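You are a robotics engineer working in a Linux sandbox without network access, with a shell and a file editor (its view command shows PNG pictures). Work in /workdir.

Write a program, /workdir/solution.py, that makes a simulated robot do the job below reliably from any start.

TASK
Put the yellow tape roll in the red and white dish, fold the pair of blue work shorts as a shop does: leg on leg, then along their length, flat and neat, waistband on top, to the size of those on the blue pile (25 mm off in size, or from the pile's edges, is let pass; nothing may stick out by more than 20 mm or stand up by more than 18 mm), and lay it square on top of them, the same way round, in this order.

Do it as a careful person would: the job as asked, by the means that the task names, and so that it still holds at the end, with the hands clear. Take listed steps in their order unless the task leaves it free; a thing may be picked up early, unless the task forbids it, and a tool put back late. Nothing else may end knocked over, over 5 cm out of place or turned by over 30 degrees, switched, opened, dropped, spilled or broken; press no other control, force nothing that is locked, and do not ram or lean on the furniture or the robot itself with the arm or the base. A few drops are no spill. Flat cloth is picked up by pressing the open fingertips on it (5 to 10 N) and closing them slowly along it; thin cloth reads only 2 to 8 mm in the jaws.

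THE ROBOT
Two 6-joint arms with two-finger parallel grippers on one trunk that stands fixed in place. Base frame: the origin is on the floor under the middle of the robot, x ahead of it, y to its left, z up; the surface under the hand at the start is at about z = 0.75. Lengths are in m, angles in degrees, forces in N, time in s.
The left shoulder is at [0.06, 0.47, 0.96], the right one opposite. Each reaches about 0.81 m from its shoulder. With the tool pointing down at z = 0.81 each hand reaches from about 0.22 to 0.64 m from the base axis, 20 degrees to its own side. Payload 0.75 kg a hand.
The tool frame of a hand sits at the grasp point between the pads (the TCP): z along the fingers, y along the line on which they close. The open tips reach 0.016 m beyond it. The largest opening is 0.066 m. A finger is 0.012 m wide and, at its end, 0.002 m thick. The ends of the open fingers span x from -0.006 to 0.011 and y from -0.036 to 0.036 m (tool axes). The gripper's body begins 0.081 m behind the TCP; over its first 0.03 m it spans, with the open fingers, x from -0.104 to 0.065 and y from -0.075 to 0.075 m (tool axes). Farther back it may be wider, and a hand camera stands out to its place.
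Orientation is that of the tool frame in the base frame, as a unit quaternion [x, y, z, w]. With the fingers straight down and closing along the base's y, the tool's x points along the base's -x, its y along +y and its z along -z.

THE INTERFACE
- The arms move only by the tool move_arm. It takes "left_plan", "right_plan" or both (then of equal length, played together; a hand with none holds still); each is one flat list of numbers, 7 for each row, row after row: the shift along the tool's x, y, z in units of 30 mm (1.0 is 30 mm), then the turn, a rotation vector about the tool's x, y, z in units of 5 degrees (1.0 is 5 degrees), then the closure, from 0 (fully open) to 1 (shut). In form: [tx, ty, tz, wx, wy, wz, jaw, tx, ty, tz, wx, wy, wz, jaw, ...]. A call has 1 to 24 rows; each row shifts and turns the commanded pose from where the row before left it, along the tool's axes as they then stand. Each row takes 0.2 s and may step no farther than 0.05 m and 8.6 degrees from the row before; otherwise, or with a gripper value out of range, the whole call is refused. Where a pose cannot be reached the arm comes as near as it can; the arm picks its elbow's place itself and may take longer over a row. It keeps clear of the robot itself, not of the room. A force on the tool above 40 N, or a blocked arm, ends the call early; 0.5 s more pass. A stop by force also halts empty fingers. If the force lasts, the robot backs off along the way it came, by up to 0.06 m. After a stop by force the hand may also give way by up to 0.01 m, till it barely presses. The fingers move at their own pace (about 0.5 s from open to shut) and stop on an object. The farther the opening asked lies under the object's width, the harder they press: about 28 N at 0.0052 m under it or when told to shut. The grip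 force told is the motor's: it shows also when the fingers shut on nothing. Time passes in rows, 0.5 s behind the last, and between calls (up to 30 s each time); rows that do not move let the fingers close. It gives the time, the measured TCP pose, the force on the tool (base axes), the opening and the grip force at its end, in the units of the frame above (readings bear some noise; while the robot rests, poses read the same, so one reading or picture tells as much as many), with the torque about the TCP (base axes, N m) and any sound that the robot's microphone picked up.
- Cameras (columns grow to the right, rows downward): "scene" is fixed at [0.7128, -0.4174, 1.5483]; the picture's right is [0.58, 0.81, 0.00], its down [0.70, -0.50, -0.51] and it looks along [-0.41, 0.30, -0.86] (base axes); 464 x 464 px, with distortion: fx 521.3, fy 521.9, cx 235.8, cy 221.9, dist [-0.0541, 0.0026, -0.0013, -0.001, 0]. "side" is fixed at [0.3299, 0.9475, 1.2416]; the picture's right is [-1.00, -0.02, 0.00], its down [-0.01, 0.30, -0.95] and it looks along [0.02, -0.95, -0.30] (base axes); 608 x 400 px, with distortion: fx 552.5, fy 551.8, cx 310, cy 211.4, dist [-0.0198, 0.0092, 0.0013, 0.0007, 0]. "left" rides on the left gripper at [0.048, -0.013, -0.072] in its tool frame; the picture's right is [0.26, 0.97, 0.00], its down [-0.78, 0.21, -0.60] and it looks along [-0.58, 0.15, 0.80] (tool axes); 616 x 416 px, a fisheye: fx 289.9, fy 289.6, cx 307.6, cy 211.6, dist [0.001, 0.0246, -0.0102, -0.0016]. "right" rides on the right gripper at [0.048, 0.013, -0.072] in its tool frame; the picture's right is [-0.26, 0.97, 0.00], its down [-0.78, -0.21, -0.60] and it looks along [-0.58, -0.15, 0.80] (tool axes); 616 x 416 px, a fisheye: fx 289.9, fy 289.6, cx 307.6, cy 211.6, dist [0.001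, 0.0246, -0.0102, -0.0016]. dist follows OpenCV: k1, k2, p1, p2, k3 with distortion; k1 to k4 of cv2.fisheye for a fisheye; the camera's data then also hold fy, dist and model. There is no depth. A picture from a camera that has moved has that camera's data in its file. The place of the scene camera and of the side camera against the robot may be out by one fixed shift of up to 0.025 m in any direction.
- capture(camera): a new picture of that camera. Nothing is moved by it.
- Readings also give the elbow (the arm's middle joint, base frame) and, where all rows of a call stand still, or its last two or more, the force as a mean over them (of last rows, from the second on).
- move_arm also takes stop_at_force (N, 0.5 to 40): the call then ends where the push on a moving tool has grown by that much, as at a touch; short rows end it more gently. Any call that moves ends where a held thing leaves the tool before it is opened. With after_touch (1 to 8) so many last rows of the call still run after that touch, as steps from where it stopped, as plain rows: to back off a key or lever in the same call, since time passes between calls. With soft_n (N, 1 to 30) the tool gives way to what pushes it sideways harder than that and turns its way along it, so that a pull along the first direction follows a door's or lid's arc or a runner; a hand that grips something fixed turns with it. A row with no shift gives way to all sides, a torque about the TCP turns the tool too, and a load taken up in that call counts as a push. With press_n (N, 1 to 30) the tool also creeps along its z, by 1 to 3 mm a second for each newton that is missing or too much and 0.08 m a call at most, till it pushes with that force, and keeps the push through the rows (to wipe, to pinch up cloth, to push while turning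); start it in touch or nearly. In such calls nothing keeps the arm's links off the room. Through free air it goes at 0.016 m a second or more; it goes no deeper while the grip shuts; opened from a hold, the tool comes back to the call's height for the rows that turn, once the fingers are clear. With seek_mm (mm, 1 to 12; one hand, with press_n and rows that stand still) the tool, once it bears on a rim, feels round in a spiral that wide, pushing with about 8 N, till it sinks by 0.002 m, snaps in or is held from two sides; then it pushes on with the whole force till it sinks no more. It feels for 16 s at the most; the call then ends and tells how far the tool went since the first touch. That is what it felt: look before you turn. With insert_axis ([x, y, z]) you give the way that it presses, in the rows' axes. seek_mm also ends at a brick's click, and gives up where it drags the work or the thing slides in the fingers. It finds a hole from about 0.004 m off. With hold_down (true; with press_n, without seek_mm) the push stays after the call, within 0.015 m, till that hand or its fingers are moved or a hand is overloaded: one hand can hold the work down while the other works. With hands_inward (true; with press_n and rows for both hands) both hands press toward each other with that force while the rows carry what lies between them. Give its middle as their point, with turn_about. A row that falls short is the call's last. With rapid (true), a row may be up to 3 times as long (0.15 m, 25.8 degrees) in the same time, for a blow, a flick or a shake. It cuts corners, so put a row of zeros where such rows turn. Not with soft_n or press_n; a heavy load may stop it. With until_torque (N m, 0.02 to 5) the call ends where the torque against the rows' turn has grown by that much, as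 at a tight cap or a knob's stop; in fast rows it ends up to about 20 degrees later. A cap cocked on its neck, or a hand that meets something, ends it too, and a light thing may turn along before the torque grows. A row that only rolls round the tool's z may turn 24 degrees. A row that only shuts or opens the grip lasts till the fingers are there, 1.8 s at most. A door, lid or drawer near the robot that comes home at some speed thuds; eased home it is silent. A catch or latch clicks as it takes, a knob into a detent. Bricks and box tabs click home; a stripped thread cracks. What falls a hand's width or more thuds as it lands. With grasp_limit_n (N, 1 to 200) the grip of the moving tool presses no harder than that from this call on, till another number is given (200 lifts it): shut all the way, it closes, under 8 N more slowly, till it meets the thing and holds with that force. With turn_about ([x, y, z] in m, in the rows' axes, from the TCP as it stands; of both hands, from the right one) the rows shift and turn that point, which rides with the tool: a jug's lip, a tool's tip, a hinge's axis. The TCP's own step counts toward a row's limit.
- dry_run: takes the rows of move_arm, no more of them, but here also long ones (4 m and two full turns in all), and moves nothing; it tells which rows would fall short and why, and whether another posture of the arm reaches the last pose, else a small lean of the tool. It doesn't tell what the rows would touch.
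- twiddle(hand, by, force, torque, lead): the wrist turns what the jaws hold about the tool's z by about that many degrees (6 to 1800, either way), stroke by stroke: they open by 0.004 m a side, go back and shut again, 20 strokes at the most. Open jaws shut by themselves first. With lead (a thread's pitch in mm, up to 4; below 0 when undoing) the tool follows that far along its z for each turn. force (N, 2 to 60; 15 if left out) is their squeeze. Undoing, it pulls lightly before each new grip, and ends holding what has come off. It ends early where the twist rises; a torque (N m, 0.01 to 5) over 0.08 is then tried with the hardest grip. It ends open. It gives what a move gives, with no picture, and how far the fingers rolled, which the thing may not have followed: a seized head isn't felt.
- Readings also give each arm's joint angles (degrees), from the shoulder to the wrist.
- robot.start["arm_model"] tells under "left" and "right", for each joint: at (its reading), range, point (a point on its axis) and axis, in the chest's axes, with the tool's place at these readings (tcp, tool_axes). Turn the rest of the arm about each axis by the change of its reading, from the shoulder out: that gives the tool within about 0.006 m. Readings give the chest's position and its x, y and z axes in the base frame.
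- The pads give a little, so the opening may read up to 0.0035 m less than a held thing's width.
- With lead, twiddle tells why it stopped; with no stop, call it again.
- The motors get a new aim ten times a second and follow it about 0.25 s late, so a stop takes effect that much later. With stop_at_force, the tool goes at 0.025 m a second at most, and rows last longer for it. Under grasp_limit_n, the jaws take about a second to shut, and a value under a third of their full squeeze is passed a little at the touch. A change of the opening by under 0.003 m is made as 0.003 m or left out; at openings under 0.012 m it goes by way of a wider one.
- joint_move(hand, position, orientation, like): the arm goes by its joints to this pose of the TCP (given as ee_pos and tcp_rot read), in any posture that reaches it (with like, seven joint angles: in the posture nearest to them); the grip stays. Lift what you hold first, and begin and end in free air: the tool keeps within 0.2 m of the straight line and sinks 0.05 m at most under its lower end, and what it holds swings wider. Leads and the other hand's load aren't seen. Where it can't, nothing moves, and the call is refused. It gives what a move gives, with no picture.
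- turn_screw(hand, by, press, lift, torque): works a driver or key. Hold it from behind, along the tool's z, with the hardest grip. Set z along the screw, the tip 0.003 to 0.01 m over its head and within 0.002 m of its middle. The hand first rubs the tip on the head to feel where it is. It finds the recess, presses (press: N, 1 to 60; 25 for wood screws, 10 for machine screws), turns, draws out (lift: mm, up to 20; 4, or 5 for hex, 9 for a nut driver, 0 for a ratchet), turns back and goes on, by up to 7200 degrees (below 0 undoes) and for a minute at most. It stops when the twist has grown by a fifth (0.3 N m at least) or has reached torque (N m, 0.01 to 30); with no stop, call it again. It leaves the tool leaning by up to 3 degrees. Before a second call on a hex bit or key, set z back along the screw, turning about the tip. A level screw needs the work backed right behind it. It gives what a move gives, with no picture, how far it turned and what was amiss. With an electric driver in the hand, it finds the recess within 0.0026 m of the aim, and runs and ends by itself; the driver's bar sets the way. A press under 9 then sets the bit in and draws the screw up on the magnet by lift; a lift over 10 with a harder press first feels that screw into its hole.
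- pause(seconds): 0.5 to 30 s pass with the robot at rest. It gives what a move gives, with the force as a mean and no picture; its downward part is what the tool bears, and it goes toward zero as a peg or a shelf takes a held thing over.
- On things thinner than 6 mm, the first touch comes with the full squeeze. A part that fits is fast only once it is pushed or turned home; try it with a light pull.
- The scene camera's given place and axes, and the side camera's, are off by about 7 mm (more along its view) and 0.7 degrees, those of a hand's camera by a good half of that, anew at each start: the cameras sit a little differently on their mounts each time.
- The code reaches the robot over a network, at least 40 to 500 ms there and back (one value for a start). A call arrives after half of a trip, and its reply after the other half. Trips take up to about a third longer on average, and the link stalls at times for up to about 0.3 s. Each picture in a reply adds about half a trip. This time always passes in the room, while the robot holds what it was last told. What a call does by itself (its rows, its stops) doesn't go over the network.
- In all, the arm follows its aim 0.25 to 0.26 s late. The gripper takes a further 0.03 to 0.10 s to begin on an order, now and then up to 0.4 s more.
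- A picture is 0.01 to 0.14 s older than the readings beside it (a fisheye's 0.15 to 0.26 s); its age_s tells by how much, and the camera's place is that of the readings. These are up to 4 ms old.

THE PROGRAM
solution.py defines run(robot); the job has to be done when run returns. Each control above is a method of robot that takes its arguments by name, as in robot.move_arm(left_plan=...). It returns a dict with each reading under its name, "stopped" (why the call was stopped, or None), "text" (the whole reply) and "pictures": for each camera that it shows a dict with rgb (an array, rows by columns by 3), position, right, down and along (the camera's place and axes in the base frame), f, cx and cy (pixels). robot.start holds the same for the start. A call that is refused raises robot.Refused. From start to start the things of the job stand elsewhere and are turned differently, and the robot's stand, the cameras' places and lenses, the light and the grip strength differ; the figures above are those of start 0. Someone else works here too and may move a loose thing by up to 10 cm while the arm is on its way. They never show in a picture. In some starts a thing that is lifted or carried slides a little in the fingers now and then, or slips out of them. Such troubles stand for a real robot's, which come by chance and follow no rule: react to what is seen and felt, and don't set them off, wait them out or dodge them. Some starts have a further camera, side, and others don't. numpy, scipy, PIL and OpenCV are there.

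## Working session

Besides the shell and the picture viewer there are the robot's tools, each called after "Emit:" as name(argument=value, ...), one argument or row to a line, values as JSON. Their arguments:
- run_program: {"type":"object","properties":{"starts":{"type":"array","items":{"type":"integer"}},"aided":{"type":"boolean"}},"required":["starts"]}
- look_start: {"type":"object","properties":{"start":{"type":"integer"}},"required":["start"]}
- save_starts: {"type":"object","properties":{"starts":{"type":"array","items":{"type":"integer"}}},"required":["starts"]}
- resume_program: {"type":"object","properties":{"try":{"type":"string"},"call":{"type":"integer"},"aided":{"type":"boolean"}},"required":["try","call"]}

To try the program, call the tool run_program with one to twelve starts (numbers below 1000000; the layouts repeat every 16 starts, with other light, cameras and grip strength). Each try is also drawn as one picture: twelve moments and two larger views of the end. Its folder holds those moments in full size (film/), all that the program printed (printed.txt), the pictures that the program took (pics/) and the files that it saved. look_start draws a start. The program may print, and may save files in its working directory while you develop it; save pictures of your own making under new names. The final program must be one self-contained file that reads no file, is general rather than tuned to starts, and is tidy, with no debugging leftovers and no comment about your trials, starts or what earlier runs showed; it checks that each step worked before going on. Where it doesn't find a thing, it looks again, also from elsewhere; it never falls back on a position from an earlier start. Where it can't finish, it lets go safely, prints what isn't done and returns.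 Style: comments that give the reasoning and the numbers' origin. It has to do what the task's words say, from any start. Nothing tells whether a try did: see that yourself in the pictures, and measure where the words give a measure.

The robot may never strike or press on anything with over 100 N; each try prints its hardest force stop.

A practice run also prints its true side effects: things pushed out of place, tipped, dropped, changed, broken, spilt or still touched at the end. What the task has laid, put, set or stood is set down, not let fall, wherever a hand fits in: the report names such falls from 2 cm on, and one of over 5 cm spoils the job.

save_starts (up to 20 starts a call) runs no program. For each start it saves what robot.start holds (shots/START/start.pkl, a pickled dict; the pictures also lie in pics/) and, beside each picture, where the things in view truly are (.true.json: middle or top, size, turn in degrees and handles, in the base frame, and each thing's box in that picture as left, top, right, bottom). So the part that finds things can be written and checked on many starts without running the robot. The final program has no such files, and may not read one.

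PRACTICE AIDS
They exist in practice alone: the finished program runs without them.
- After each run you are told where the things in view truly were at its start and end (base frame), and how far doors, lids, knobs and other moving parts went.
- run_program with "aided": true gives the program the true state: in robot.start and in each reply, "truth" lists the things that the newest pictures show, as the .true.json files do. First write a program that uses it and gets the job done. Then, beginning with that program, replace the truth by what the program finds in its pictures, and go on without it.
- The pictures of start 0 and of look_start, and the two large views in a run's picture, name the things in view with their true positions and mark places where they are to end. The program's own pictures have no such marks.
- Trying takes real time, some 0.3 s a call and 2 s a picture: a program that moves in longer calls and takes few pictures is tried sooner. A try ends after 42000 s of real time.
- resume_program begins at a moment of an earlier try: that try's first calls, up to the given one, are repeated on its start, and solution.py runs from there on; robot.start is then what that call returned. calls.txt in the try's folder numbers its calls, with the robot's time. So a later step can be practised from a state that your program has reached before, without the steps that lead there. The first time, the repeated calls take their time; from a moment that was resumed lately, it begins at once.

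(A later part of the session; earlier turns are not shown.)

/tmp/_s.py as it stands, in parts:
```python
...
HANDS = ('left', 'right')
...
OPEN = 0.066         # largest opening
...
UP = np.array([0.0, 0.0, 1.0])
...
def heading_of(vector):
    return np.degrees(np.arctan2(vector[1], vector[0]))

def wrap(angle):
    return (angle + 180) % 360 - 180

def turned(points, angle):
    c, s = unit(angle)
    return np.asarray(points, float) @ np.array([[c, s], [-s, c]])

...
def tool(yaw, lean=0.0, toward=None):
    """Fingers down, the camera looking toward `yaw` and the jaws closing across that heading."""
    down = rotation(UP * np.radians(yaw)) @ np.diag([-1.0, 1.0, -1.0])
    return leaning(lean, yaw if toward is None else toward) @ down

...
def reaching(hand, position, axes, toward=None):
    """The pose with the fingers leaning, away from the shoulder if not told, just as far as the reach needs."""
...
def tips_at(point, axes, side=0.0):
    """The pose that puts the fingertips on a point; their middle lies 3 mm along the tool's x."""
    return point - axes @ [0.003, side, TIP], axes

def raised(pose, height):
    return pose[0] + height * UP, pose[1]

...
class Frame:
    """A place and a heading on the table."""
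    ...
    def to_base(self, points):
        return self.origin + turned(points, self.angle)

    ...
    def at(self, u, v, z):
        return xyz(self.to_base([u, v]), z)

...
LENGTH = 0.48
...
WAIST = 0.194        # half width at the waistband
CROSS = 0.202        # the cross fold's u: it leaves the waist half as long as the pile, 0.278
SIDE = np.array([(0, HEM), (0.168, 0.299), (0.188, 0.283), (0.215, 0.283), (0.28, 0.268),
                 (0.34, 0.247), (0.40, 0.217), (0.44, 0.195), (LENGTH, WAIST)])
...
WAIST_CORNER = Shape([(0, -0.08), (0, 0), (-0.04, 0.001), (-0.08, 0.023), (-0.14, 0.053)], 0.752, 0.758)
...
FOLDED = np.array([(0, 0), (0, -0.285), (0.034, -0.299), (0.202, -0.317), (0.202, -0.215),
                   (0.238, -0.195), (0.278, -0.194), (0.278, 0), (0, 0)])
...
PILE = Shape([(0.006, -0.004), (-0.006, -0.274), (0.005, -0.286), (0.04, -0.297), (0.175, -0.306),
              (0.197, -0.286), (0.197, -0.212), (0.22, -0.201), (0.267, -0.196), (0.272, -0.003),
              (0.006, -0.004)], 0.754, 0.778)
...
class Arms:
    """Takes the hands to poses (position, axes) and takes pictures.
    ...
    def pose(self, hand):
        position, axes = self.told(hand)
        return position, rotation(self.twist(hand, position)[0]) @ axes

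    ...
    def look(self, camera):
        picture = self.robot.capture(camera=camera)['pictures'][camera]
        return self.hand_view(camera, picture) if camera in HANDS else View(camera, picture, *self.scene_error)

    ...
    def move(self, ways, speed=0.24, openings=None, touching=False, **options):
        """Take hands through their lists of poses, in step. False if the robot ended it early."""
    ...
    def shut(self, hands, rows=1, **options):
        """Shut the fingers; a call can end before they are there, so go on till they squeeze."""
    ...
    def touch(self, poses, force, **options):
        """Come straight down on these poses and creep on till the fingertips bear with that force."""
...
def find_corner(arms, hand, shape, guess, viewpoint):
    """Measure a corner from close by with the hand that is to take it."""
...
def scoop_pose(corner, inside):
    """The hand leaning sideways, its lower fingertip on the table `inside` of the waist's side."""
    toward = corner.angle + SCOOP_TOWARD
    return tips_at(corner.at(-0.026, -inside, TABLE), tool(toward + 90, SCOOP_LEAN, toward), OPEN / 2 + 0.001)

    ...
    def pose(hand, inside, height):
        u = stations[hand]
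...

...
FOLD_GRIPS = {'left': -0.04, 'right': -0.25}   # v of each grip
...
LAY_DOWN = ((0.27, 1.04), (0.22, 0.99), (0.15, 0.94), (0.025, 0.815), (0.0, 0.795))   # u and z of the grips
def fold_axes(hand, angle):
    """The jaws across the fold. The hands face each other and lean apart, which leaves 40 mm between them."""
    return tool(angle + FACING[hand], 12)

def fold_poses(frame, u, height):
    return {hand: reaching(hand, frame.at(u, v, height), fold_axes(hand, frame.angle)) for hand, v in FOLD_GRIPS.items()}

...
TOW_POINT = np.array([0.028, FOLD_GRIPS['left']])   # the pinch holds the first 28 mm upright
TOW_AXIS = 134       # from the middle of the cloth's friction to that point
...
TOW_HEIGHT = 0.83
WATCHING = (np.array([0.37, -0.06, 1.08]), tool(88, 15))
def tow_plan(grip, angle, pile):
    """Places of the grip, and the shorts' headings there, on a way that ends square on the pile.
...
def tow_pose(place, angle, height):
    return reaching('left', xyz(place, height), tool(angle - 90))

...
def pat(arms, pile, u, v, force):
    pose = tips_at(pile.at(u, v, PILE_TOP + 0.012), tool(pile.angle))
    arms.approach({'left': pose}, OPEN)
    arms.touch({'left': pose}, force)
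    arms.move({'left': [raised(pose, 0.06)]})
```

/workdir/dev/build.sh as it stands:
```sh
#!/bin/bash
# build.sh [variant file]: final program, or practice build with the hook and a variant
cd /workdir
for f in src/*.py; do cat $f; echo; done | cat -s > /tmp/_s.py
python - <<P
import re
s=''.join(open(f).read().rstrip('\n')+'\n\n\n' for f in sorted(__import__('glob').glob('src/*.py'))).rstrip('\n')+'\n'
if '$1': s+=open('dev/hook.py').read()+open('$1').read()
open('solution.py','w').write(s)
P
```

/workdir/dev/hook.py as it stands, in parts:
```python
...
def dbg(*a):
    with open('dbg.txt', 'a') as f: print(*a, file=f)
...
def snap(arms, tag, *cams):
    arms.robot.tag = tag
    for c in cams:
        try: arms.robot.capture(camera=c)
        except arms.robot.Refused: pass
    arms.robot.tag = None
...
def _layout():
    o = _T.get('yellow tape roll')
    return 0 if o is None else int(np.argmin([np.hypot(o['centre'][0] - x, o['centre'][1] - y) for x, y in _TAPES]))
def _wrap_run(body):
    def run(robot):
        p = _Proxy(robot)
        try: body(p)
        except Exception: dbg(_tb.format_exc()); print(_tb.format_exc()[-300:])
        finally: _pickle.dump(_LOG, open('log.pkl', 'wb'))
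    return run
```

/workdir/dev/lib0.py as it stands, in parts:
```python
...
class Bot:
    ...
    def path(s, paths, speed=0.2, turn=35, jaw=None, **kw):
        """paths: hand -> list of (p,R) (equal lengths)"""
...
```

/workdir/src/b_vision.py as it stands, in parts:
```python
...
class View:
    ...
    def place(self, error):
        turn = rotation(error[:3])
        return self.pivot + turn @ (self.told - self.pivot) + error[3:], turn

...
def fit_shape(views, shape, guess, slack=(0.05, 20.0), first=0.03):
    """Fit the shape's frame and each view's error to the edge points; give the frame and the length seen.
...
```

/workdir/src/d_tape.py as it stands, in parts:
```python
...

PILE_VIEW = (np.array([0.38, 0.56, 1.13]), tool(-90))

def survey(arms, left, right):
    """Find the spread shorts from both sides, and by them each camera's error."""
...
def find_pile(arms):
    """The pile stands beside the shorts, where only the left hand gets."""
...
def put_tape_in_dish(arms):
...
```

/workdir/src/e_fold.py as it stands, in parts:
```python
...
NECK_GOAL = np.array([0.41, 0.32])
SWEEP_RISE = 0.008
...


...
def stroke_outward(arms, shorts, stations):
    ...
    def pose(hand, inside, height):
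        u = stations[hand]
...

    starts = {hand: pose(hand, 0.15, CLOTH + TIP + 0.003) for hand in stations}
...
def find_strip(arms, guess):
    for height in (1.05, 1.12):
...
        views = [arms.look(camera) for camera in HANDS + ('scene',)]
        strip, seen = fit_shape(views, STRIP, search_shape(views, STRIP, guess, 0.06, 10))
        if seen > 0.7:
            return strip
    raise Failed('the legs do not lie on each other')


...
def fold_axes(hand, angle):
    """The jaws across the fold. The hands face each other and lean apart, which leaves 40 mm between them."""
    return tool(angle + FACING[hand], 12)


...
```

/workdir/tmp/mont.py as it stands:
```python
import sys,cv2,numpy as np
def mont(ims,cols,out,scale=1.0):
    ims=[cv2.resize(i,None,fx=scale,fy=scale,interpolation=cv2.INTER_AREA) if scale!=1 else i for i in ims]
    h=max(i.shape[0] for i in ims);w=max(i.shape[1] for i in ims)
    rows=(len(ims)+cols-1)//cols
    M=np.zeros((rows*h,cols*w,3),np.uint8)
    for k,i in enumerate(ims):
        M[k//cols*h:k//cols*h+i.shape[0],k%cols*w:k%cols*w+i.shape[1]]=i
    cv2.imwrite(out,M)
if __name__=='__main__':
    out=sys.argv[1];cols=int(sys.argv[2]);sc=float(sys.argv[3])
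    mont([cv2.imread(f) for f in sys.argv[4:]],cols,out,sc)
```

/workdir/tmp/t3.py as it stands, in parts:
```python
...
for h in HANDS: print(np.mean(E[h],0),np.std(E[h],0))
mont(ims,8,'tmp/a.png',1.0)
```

```bash
cd /workdir; python - <<'E'
s=open('src/e_fold.py').read()
s=s.replace("""        return reaching(hand, shorts.at(u, inside - np.interp(u, *SIDE.T), height), tool(shorts.angle - 90))
""","""        return reaching(hand, shorts.at(u, inside - np.interp(u, *SIDE.T), height), tool(shorts.angle + FACING[hand]))
""")
s=s.replace("""        arms.move({'left': [reaching('left', guess.at(0.36, -0.03, height), tool(guess.angle - 90))],
                   'right': [reaching('right', guess.at(0.04, -0.2, height), tool(guess.angle + 90))]},
                  openings=dict.fromkeys(HANDS, OPEN))
""","""        arms.move({hand: [reaching(hand, guess.at(u, v, height), tool(guess.angle + FACING[hand]))]
                   for hand, u, v in (('left', 0.36, -0.03), ('right', 0.04, -0.26))}, openings=dict.fromkeys(HANDS, OPEN))
""")
s=s.replace("tool(angle + (-90 if hand == 'left' else 90), 12)","tool(angle + FACING[hand], 12)")
s=s.replace("SWEEP_RISE = 0.008\n","SWEEP_RISE = 0.008\nFACING = {'left': -90, 'right': 90}      # jaws along the seam, turned so that no wrist meets its stop\n")
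open('src/e_fold.py','w').write(s)
s=open('src/d_tape.py').read()
s=s.replace("PILE_VIEW = (np.array([0.38, 0.56, 1.13]), tool(-90))","PILE_VIEW = (np.array([0.38, 0.56, 1.13]), tool(-90))")
open('src/d_tape.py','w').write(s)
E
dev/build.sh dev/g2.py; rm -f /tmp/mock/dbg.txt; python dev/mock.py 0 1 2 9 10 11 2>&1 | tail -20
cat > tmp/t5.py <<'E'
import glob
exec(''.join(open(f).read() for f in sorted(glob.glob('/workdir/src/*.py'))))
import sys; sys.path.insert(0,'tmp')
from mont import mont
ims=[]
for cx,cy,yaw in ((0.355,0.54,-88),(0.489,0.53,-84)):
  for L in (Frame((0.49, 0.30), -58), Frame((0.42, 0.27), -40), Frame((0.33, 0.30), -18)):
    pile=Frame(np.array([cx,cy])+turned([-0.139,0.1585],yaw+90),yaw+90)
    im=np.full((480,520,3),255,np.uint8); px=lambda P: np.round(np.c_[(0.8-np.array(P)[:,1])*500,(0.95-np.array(P)[:,0])*500]).astype(np.int32)
    cv2.polylines(im,[px([(0.182,-0.6),(0.182,0.7),(0.85,0.7),(0.85,-0.6)])],False,(0,0,0),1)
    cv2.fillPoly(im,[px(pile.to_base(FOLDED))],(255,220,200))
    g=L.to_base((0,-0.04)); P,A=tow_plan(g,L.angle,pile)
    for p,a in list(zip(P,A))[::8]: cv2.polylines(im,[px(p+turned(FOLDED-TOW_POINT,a))],True,(0,130,0),1)
    cv2.polylines(im,[px(P)],False,(0,0,255),2)
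    lag=wrap(heading_of(np.diff(P,axis=0).T)-A[1:]-TOW_AXIS)
    cv2.putText(im,'lag %d..%d psi min %d end %.0f len %.2f'%(lag.min(),lag.max(),A.min(),A[-1]-pile.angle,np.linalg.norm(np.diff(P,axis=0),axis=1).sum()),(5,20),0,0.6,(0,0,0),1); ims.append(im)
mont(ims,3,'tmp/a.png',0.9)
E
python tmp/t5.py
```

```text
0 146s; 1 146s; 2 146s; 9 149s; 10 148s; 11 147s; 
draw_round:877 right reach starts [0, 1, 2, 9, 10, 11] e.g. 0.602
approach:633 hands starts [0, 1, 2, 9, 10, 11] e.g. 0.045
touch:623 hands starts [0, 1, 2, 9, 10, 11] e.g. 0.04
touch:624 hands starts [0, 1, 2, 9, 10, 11] e.g. 0.044
touch:627 hands starts [0, 1, 2, 9, 10, 11] e.g. 0.044
pinch_fold:964 hands starts [0, 1, 2, 9, 10, 11] e.g. 0.044
fold_along_length:982 hands starts [0, 1, 2, 9, 10, 11] e.g. 0.047
fold_along_length:982 right reach starts [0, 1, 2, 9, 10, 11] e.g. 0.6
fold_along_length:984 hands starts [0, 1, 2, 9, 10, 11] e.g. 0.049
fold_along_length:987 hands starts [1, 2, 10, 11] e.g. 0.044
fold_along_length:988 hands starts [1, 2, 10, 11] e.g. 0.042
```

View /workdir/tmp/a.png

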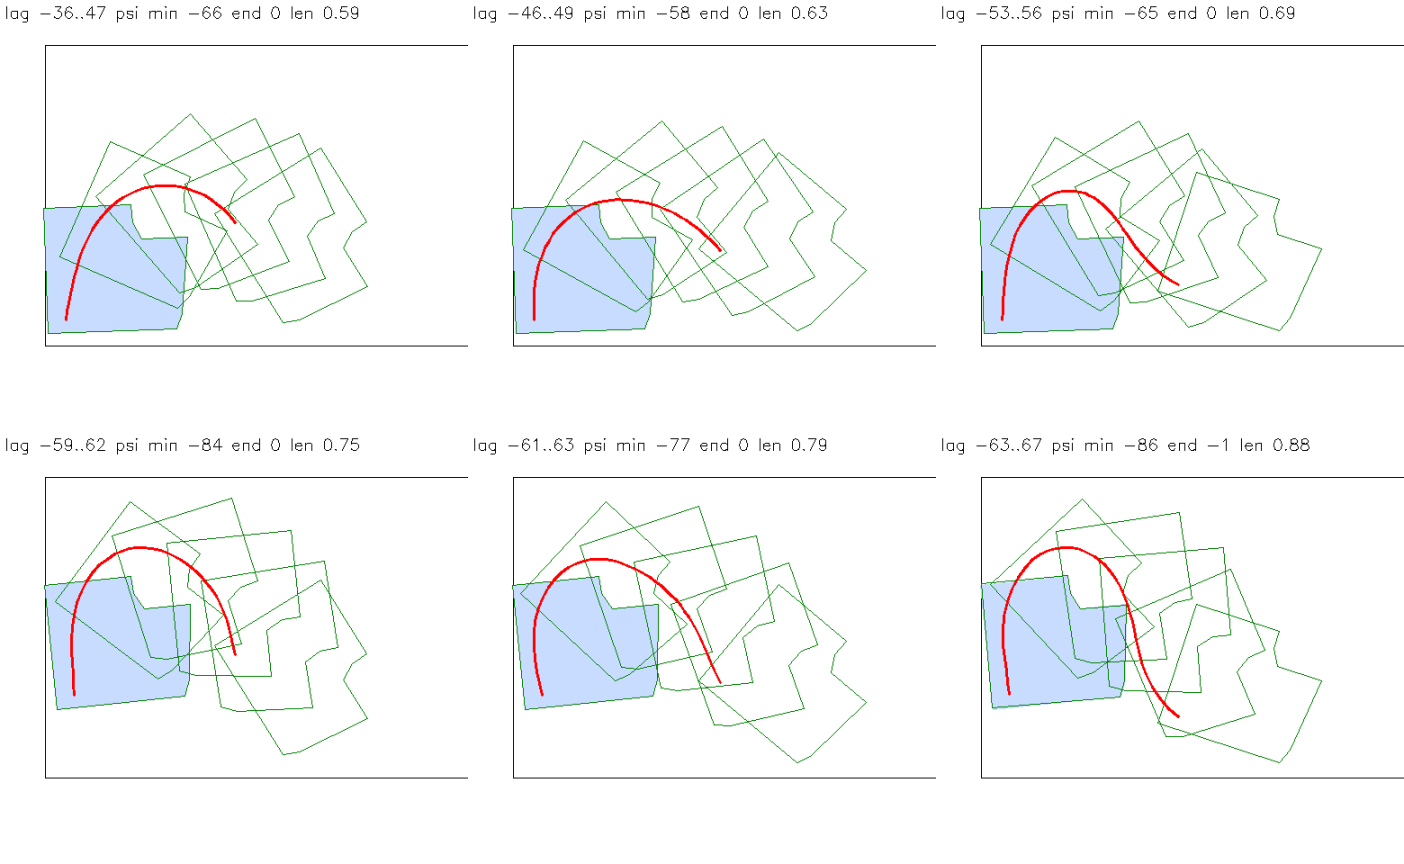

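```bash
cd /workdir; cat > dev/g1.py <<'E'
def _body(robot):
    global LAID
    arms = Arms(robot); k = _layout()
    LAID = (Frame((0.49, 0.30), -58), Frame((0.42, 0.27), -40), Frame((0.33, 0.30), -18))[k % 3]
    survey(arms, PILE_VIEW[0], np.array([0.38, -0.36, 1.1]))
    find_pile(arms)
    put_tape_in_dish(arms)
    shorts = survey(arms, np.array([0.40, 0.22, 1.1]), np.array([0.40, -0.22, 1.1]))
    dbg('mounts', {h: np.round(np.array(m) * 1000, 1).tolist() for h, m in arms.mounts.items()})
    try: find_corner(arms, 'left', WAIST_CORNER, Frame(shorts.to_base((LENGTH - 0.02, WAIST)), shorts.angle + 5), lambda at: raised(scoop_pose(at, -0.03), 0.09))
    except Failed: dbg('no corner')
    corner = Frame((0.69, 0.34), 5)
    start, end = scoop_pose(corner, -0.018), scoop_pose(corner, 0.028)
    push = dict(insert_axis=(-UP @ start[1]).tolist())
    arms.move({'left': [raised(start, 0.016)]})
    arms.touch({'left': start}, 3, **push)
    arms.move({'left': [scoop_pose(corner, 0.028 + 0.015)]}, speed=0.05, press_n=3, **push)
    dbg('end', end[0])
    arms.move({'left': [(arms.place('left'), end[1])]}, openings={'left': 0.0}, touching=True)
    arms.shut(['left'])
    arms.move({'left': [raised(end, 0.1)]}, openings={'left': OPEN})
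    strip = Frame((0.14, -0.08), 56)
    arms.move({hand: [reaching(hand, strip.at(u, v, 1.05), tool(strip.angle + FACING[hand]))] for hand, u, v in (('left', 0.36, -0.03), ('right', 0.04, -0.26))})
    arms.move({hand: [tips_at(strip.at(CROSS, v, 0.82), fold_axes(hand, strip.angle))] for hand, v in FOLD_GRIPS.items()})
    snap(arms, 'gap', 'scene')
    top = LAY_DOWN[0][1]
    lifted, hung = strip.to_base((CROSS + 0.09, 0)), LAID.to_base((LAY_DOWN[0][0], 0))
    stages = [fold_poses(strip, CROSS + 0.04, 0.92)]
    stages += [fold_poses(Frame(lifted + share * (hung - lifted), strip.angle + share * (LAID.angle - strip.angle)), 0, top) for share in np.linspace(0, 1, 5)]
    stages += [fold_poses(LAID, u, height + 0.02) for u, height in LAY_DOWN[1:]]
    for stage in stages:
        arms.move({hand: [stage[hand]] for hand in HANDS}, speed=0.18)
        dbg('   leans', [round(np.degrees(np.arccos(-stage[h][1][2, 2]))) for h in HANDS], arms.reading['text'][:150].replace('\n', ' '))
    snap(arms, 'laid', 'scene')
    arms.move({'left': [tow_pose(arms.place('left'), LAID.angle, TOW_HEIGHT)], 'right': [raised(arms.pose('right'), 0.1), WATCHING]})
    snap(arms, 'watch', 'right')
    pile = find_pile(arms)
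    view = arms.look('right'); fit_shape([view], PILE, pile, slack=(0.003, 0.5))
    pat(arms, pile, 0.016, -0.06, 4)
run = _wrap_run(_body)
E
dev/build.sh dev/g1.py; python dev/mock.py 0 1 2 2>&1 | tail
```

```text
0 68s; 1 67s; 2 66s; 
_body:1164 hands starts [0, 1, 2] e.g. 0.041
_body:1172 hands starts [0, 1, 2] e.g. 0.045
_body:1175 right reach starts [0] e.g. 0.6
_body:1175 hands starts [1, 2] e.g. 0.047
```

Emit:
run_program(
  starts=[0,5,13,14,10,15],
  aided=true,
)

```text
start 0: the program ran to its end; ended at 78 s after 65 calls; force stops 0; side effects: none; picture: runs/015_start0/film.png
truly, at the start (base frame, m): yellow tape roll middle [0.468, -0.373, 0.759], turned -129.0 degrees; pocket dish top [0.302, -0.403, 0.758], turned -93.0 degrees; pair of blue work shorts middle [0.461, 0.02, 0.753], its own corners (two of the hem, then the upper outer ends) [[0.223, 0.337, 0.756], [0.223, -0.297, 0.756], [0.703, -0.178, 0.757], [0.702, 0.214, 0.761]], the middle of its top edge [0.703, 0.02, 0.752], 100% lying open; red and white dish middle [0.302, -0.403, 0.767], turned -93.0 degrees
truly, at the end (base frame, m): yellow tape roll middle [0.296, -0.408, 0.767], turned -126.0 degrees; pocket dish top [0.302, -0.403, 0.758], turned -93.0 degrees; pair of blue work shorts middle [0.461, 0.02, 0.753], its own corners (two of the hem, then the upper outer ends) [[0.223, 0.337, 0.756], [0.223, -0.297, 0.756], [0.703, -0.178, 0.757], [0.702, 0.214, 0.761]], the middle of its top edge [0.703, 0.02, 0.752], 100% lying open; folded pair of blue work shorts middle [0.358, 0.531, 0.774], turned -88.0 degrees; folded pair of blue work shorts middle [0.352, 0.524, 0.758], turned -91.0 degrees

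start 5: the program ran to its end; ended at 87 s after 67 calls; force stops 0; side effects: none; picture: runs/015_start5/film.png
truly, at the start (base frame, m): yellow tape roll middle [0.545, -0.309, 0.759], turned -59.0 degrees; pocket dish top [0.271, -0.401, 0.758], turned -105.0 degrees; pair of blue work shorts middle [0.461, 0.02, 0.753], its own corners (two of the hem, then the upper outer ends) [[0.223, 0.337, 0.756], [0.223, -0.297, 0.756], [0.703, -0.178, 0.757], [0.702, 0.215, 0.761]], the middle of its top edge [0.703, 0.02, 0.752], 100% lying open; red and white dish middle [0.271, -0.401, 0.767], turned -105.0 degrees
truly, at the end (base frame, m): yellow tape roll middle [0.266, -0.4, 0.767], turned -54.0 degrees; pocket dish top [0.271, -0.401, 0.758], turned -105.0 degrees; pair of blue work shorts middle [0.461, 0.02, 0.753], its own corners (two of the hem, then the upper outer ends) [[0.223, 0.337, 0.756], [0.223, -0.297, 0.756], [0.703, -0.178, 0.757], [0.702, 0.215, 0.761]], the middle of its top edge [0.703, 0.02, 0.752], 100% lying open; folded pair of blue work shorts middle [0.364, 0.53, 0.774], turned -84.0 degrees; folded pair of blue work shorts middle [0.359, 0.523, 0.758], turned -86.0 degrees

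start 13: the program ran to its end; ended at 72 s after 65 calls; force stops 0; side effects: none; picture: runs/015_start13/film.png
truly, at the start (base frame, m): yellow tape roll middle [0.482, -0.406, 0.759], turned -99.0 degrees; pocket dish top [0.315, -0.411, 0.758], turned -88.0 degrees; pair of blue work shorts middle [0.461, 0.02, 0.753], its own corners (two of the hem, then the upper outer ends) [[0.223, 0.337, 0.756], [0.223, -0.297, 0.756], [0.703, -0.178, 0.757], [0.702, 0.215, 0.761]], the middle of its top edge [0.703, 0.02, 0.752], 100% lying open; red and white dish middle [0.315, -0.411, 0.767], turned -88.0 degrees
truly, at the end (base frame, m): yellow tape roll middle [0.309, -0.414, 0.767], turned -93.0 degrees; pocket dish top [0.315, -0.411, 0.758], turned -88.0 degrees; pair of blue work shorts middle [0.461, 0.02, 0.753], its own corners (two of the hem, then the upper outer ends) [[0.223, 0.337, 0.756], [0.223, -0.297, 0.756], [0.703, -0.178, 0.757], [0.702, 0.215, 0.761]], the middle of its top edge [0.703, 0.02, 0.752], 100% lying open; folded pair of blue work shorts middle [0.385, 0.527, 0.774], turned -88.0 degrees; folded pair of blue work shorts middle [0.38, 0.521, 0.758], turned -91.0 degrees

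start 14: the program ran to its end; ended at 75 s after 64 calls; force stops 0; side effects: none; picture: runs/015_start14/film.png
truly, at the start (base frame, m): yellow tape roll middle [0.553, -0.302, 0.759], turned -74.0 degrees; pocket dish top [0.286, -0.391, 0.758], turned -97.0 degrees; pair of blue work shorts middle [0.461, 0.02, 0.753], its own corners (two of the hem, then the upper outer ends) [[0.223, 0.337, 0.756], [0.223, -0.297, 0.756], [0.703, -0.178, 0.757], [0.702, 0.215, 0.761]], the middle of its top edge [0.703, 0.02, 0.752], 100% lying open; red and white dish middle [0.286, -0.391, 0.767], turned -97.0 degrees
truly, at the end (base frame, m): yellow tape roll middle [0.284, -0.396, 0.767], turned -84.0 degrees; pocket dish top [0.286, -0.391, 0.758], turned -97.0 degrees; pair of blue work shorts middle [0.461, 0.02, 0.753], its own corners (two of the hem, then the upper outer ends) [[0.223, 0.337, 0.756], [0.223, -0.297, 0.756], [0.703, -0.178, 0.757], [0.702, 0.215, 0.761]], the middle of its top edge [0.703, 0.02, 0.752], 100% lying open; folded pair of blue work shorts middle [0.489, 0.53, 0.774], turned -84.0 degrees; folded pair of blue work shorts middle [0.484, 0.524, 0.758], turned -87.0 degrees

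start 10: the program ran to its end; ended at 77 s after 67 calls; force stops 0; side effects: none; picture: runs/015_start10/film.png
truly, at the start (base frame, m): yellow tape roll middle [0.472, -0.365, 0.759], turned -118.0 degrees; pocket dish top [0.277, -0.418, 0.758], turned -84.0 degrees; pair of blue work shorts middle [0.461, 0.02, 0.753], its own corners (two of the hem, then the upper outer ends) [[0.223, 0.337, 0.756], [0.223, -0.297, 0.756], [0.703, -0.178, 0.757], [0.702, 0.215, 0.761]], the middle of its top edge [0.703, 0.02, 0.752], 100% lying open; red and white dish middle [0.277, -0.418, 0.767], turned -84.0 degrees
truly, at the end (base frame, m): yellow tape roll middle [0.271, -0.422, 0.767], turned -116.0 degrees; pocket dish top [0.277, -0.418, 0.758], turned -84.0 degrees; pair of blue work shorts middle [0.461, 0.02, 0.753], its own corners (two of the hem, then the upper outer ends) [[0.223, 0.337, 0.756], [0.223, -0.297, 0.756], [0.703, -0.178, 0.757], [0.702, 0.215, 0.761]], the middle of its top edge [0.703, 0.02, 0.752], 100% lying open; folded pair of blue work shorts middle [0.462, 0.52, 0.774], turned -90.0 degrees; folded pair of blue work shorts middle [0.457, 0.513, 0.758], turned -92.0 degrees

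start 15: the program ran to its end; ended at 91 s after 63 calls; force stops 0; side effects: none; picture: runs/015_start15/film.png
truly, at the start (base frame, m): yellow tape roll middle [0.499, -0.348, 0.759], turned -62.0 degrees; pocket dish top [0.313, -0.381, 0.758], turned -99.0 degrees; pair of blue work shorts middle [0.461, 0.02, 0.753], its own corners (two of the hem, then the upper outer ends) [[0.223, 0.337, 0.756], [0.223, -0.297, 0.756], [0.703, -0.178, 0.757], [0.702, 0.215, 0.761]], the middle of its top edge [0.703, 0.02, 0.752], 100% lying open; red and white dish middle [0.313, -0.381, 0.767], turned -99.0 degrees
truly, at the end (base frame, m): yellow tape roll middle [0.309, -0.38, 0.767], turned -59.0 degrees; pocket dish top [0.313, -0.381, 0.758], turned -99.0 degrees; pair of blue work shorts middle [0.461, 0.02, 0.753], its own corners (two of the hem, then the upper outer ends) [[0.223, 0.337, 0.756], [0.223, -0.297, 0.756], [0.703, -0.178, 0.757], [0.702, 0.215, 0.761]], the middle of its top edge [0.703, 0.02, 0.752], 100% lying open; folded pair of blue work shorts middle [0.442, 0.519, 0.774], turned -85.0 degrees; folded pair of blue work shorts middle [0.437, 0.513, 0.758], turned -88.0 degrees
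```

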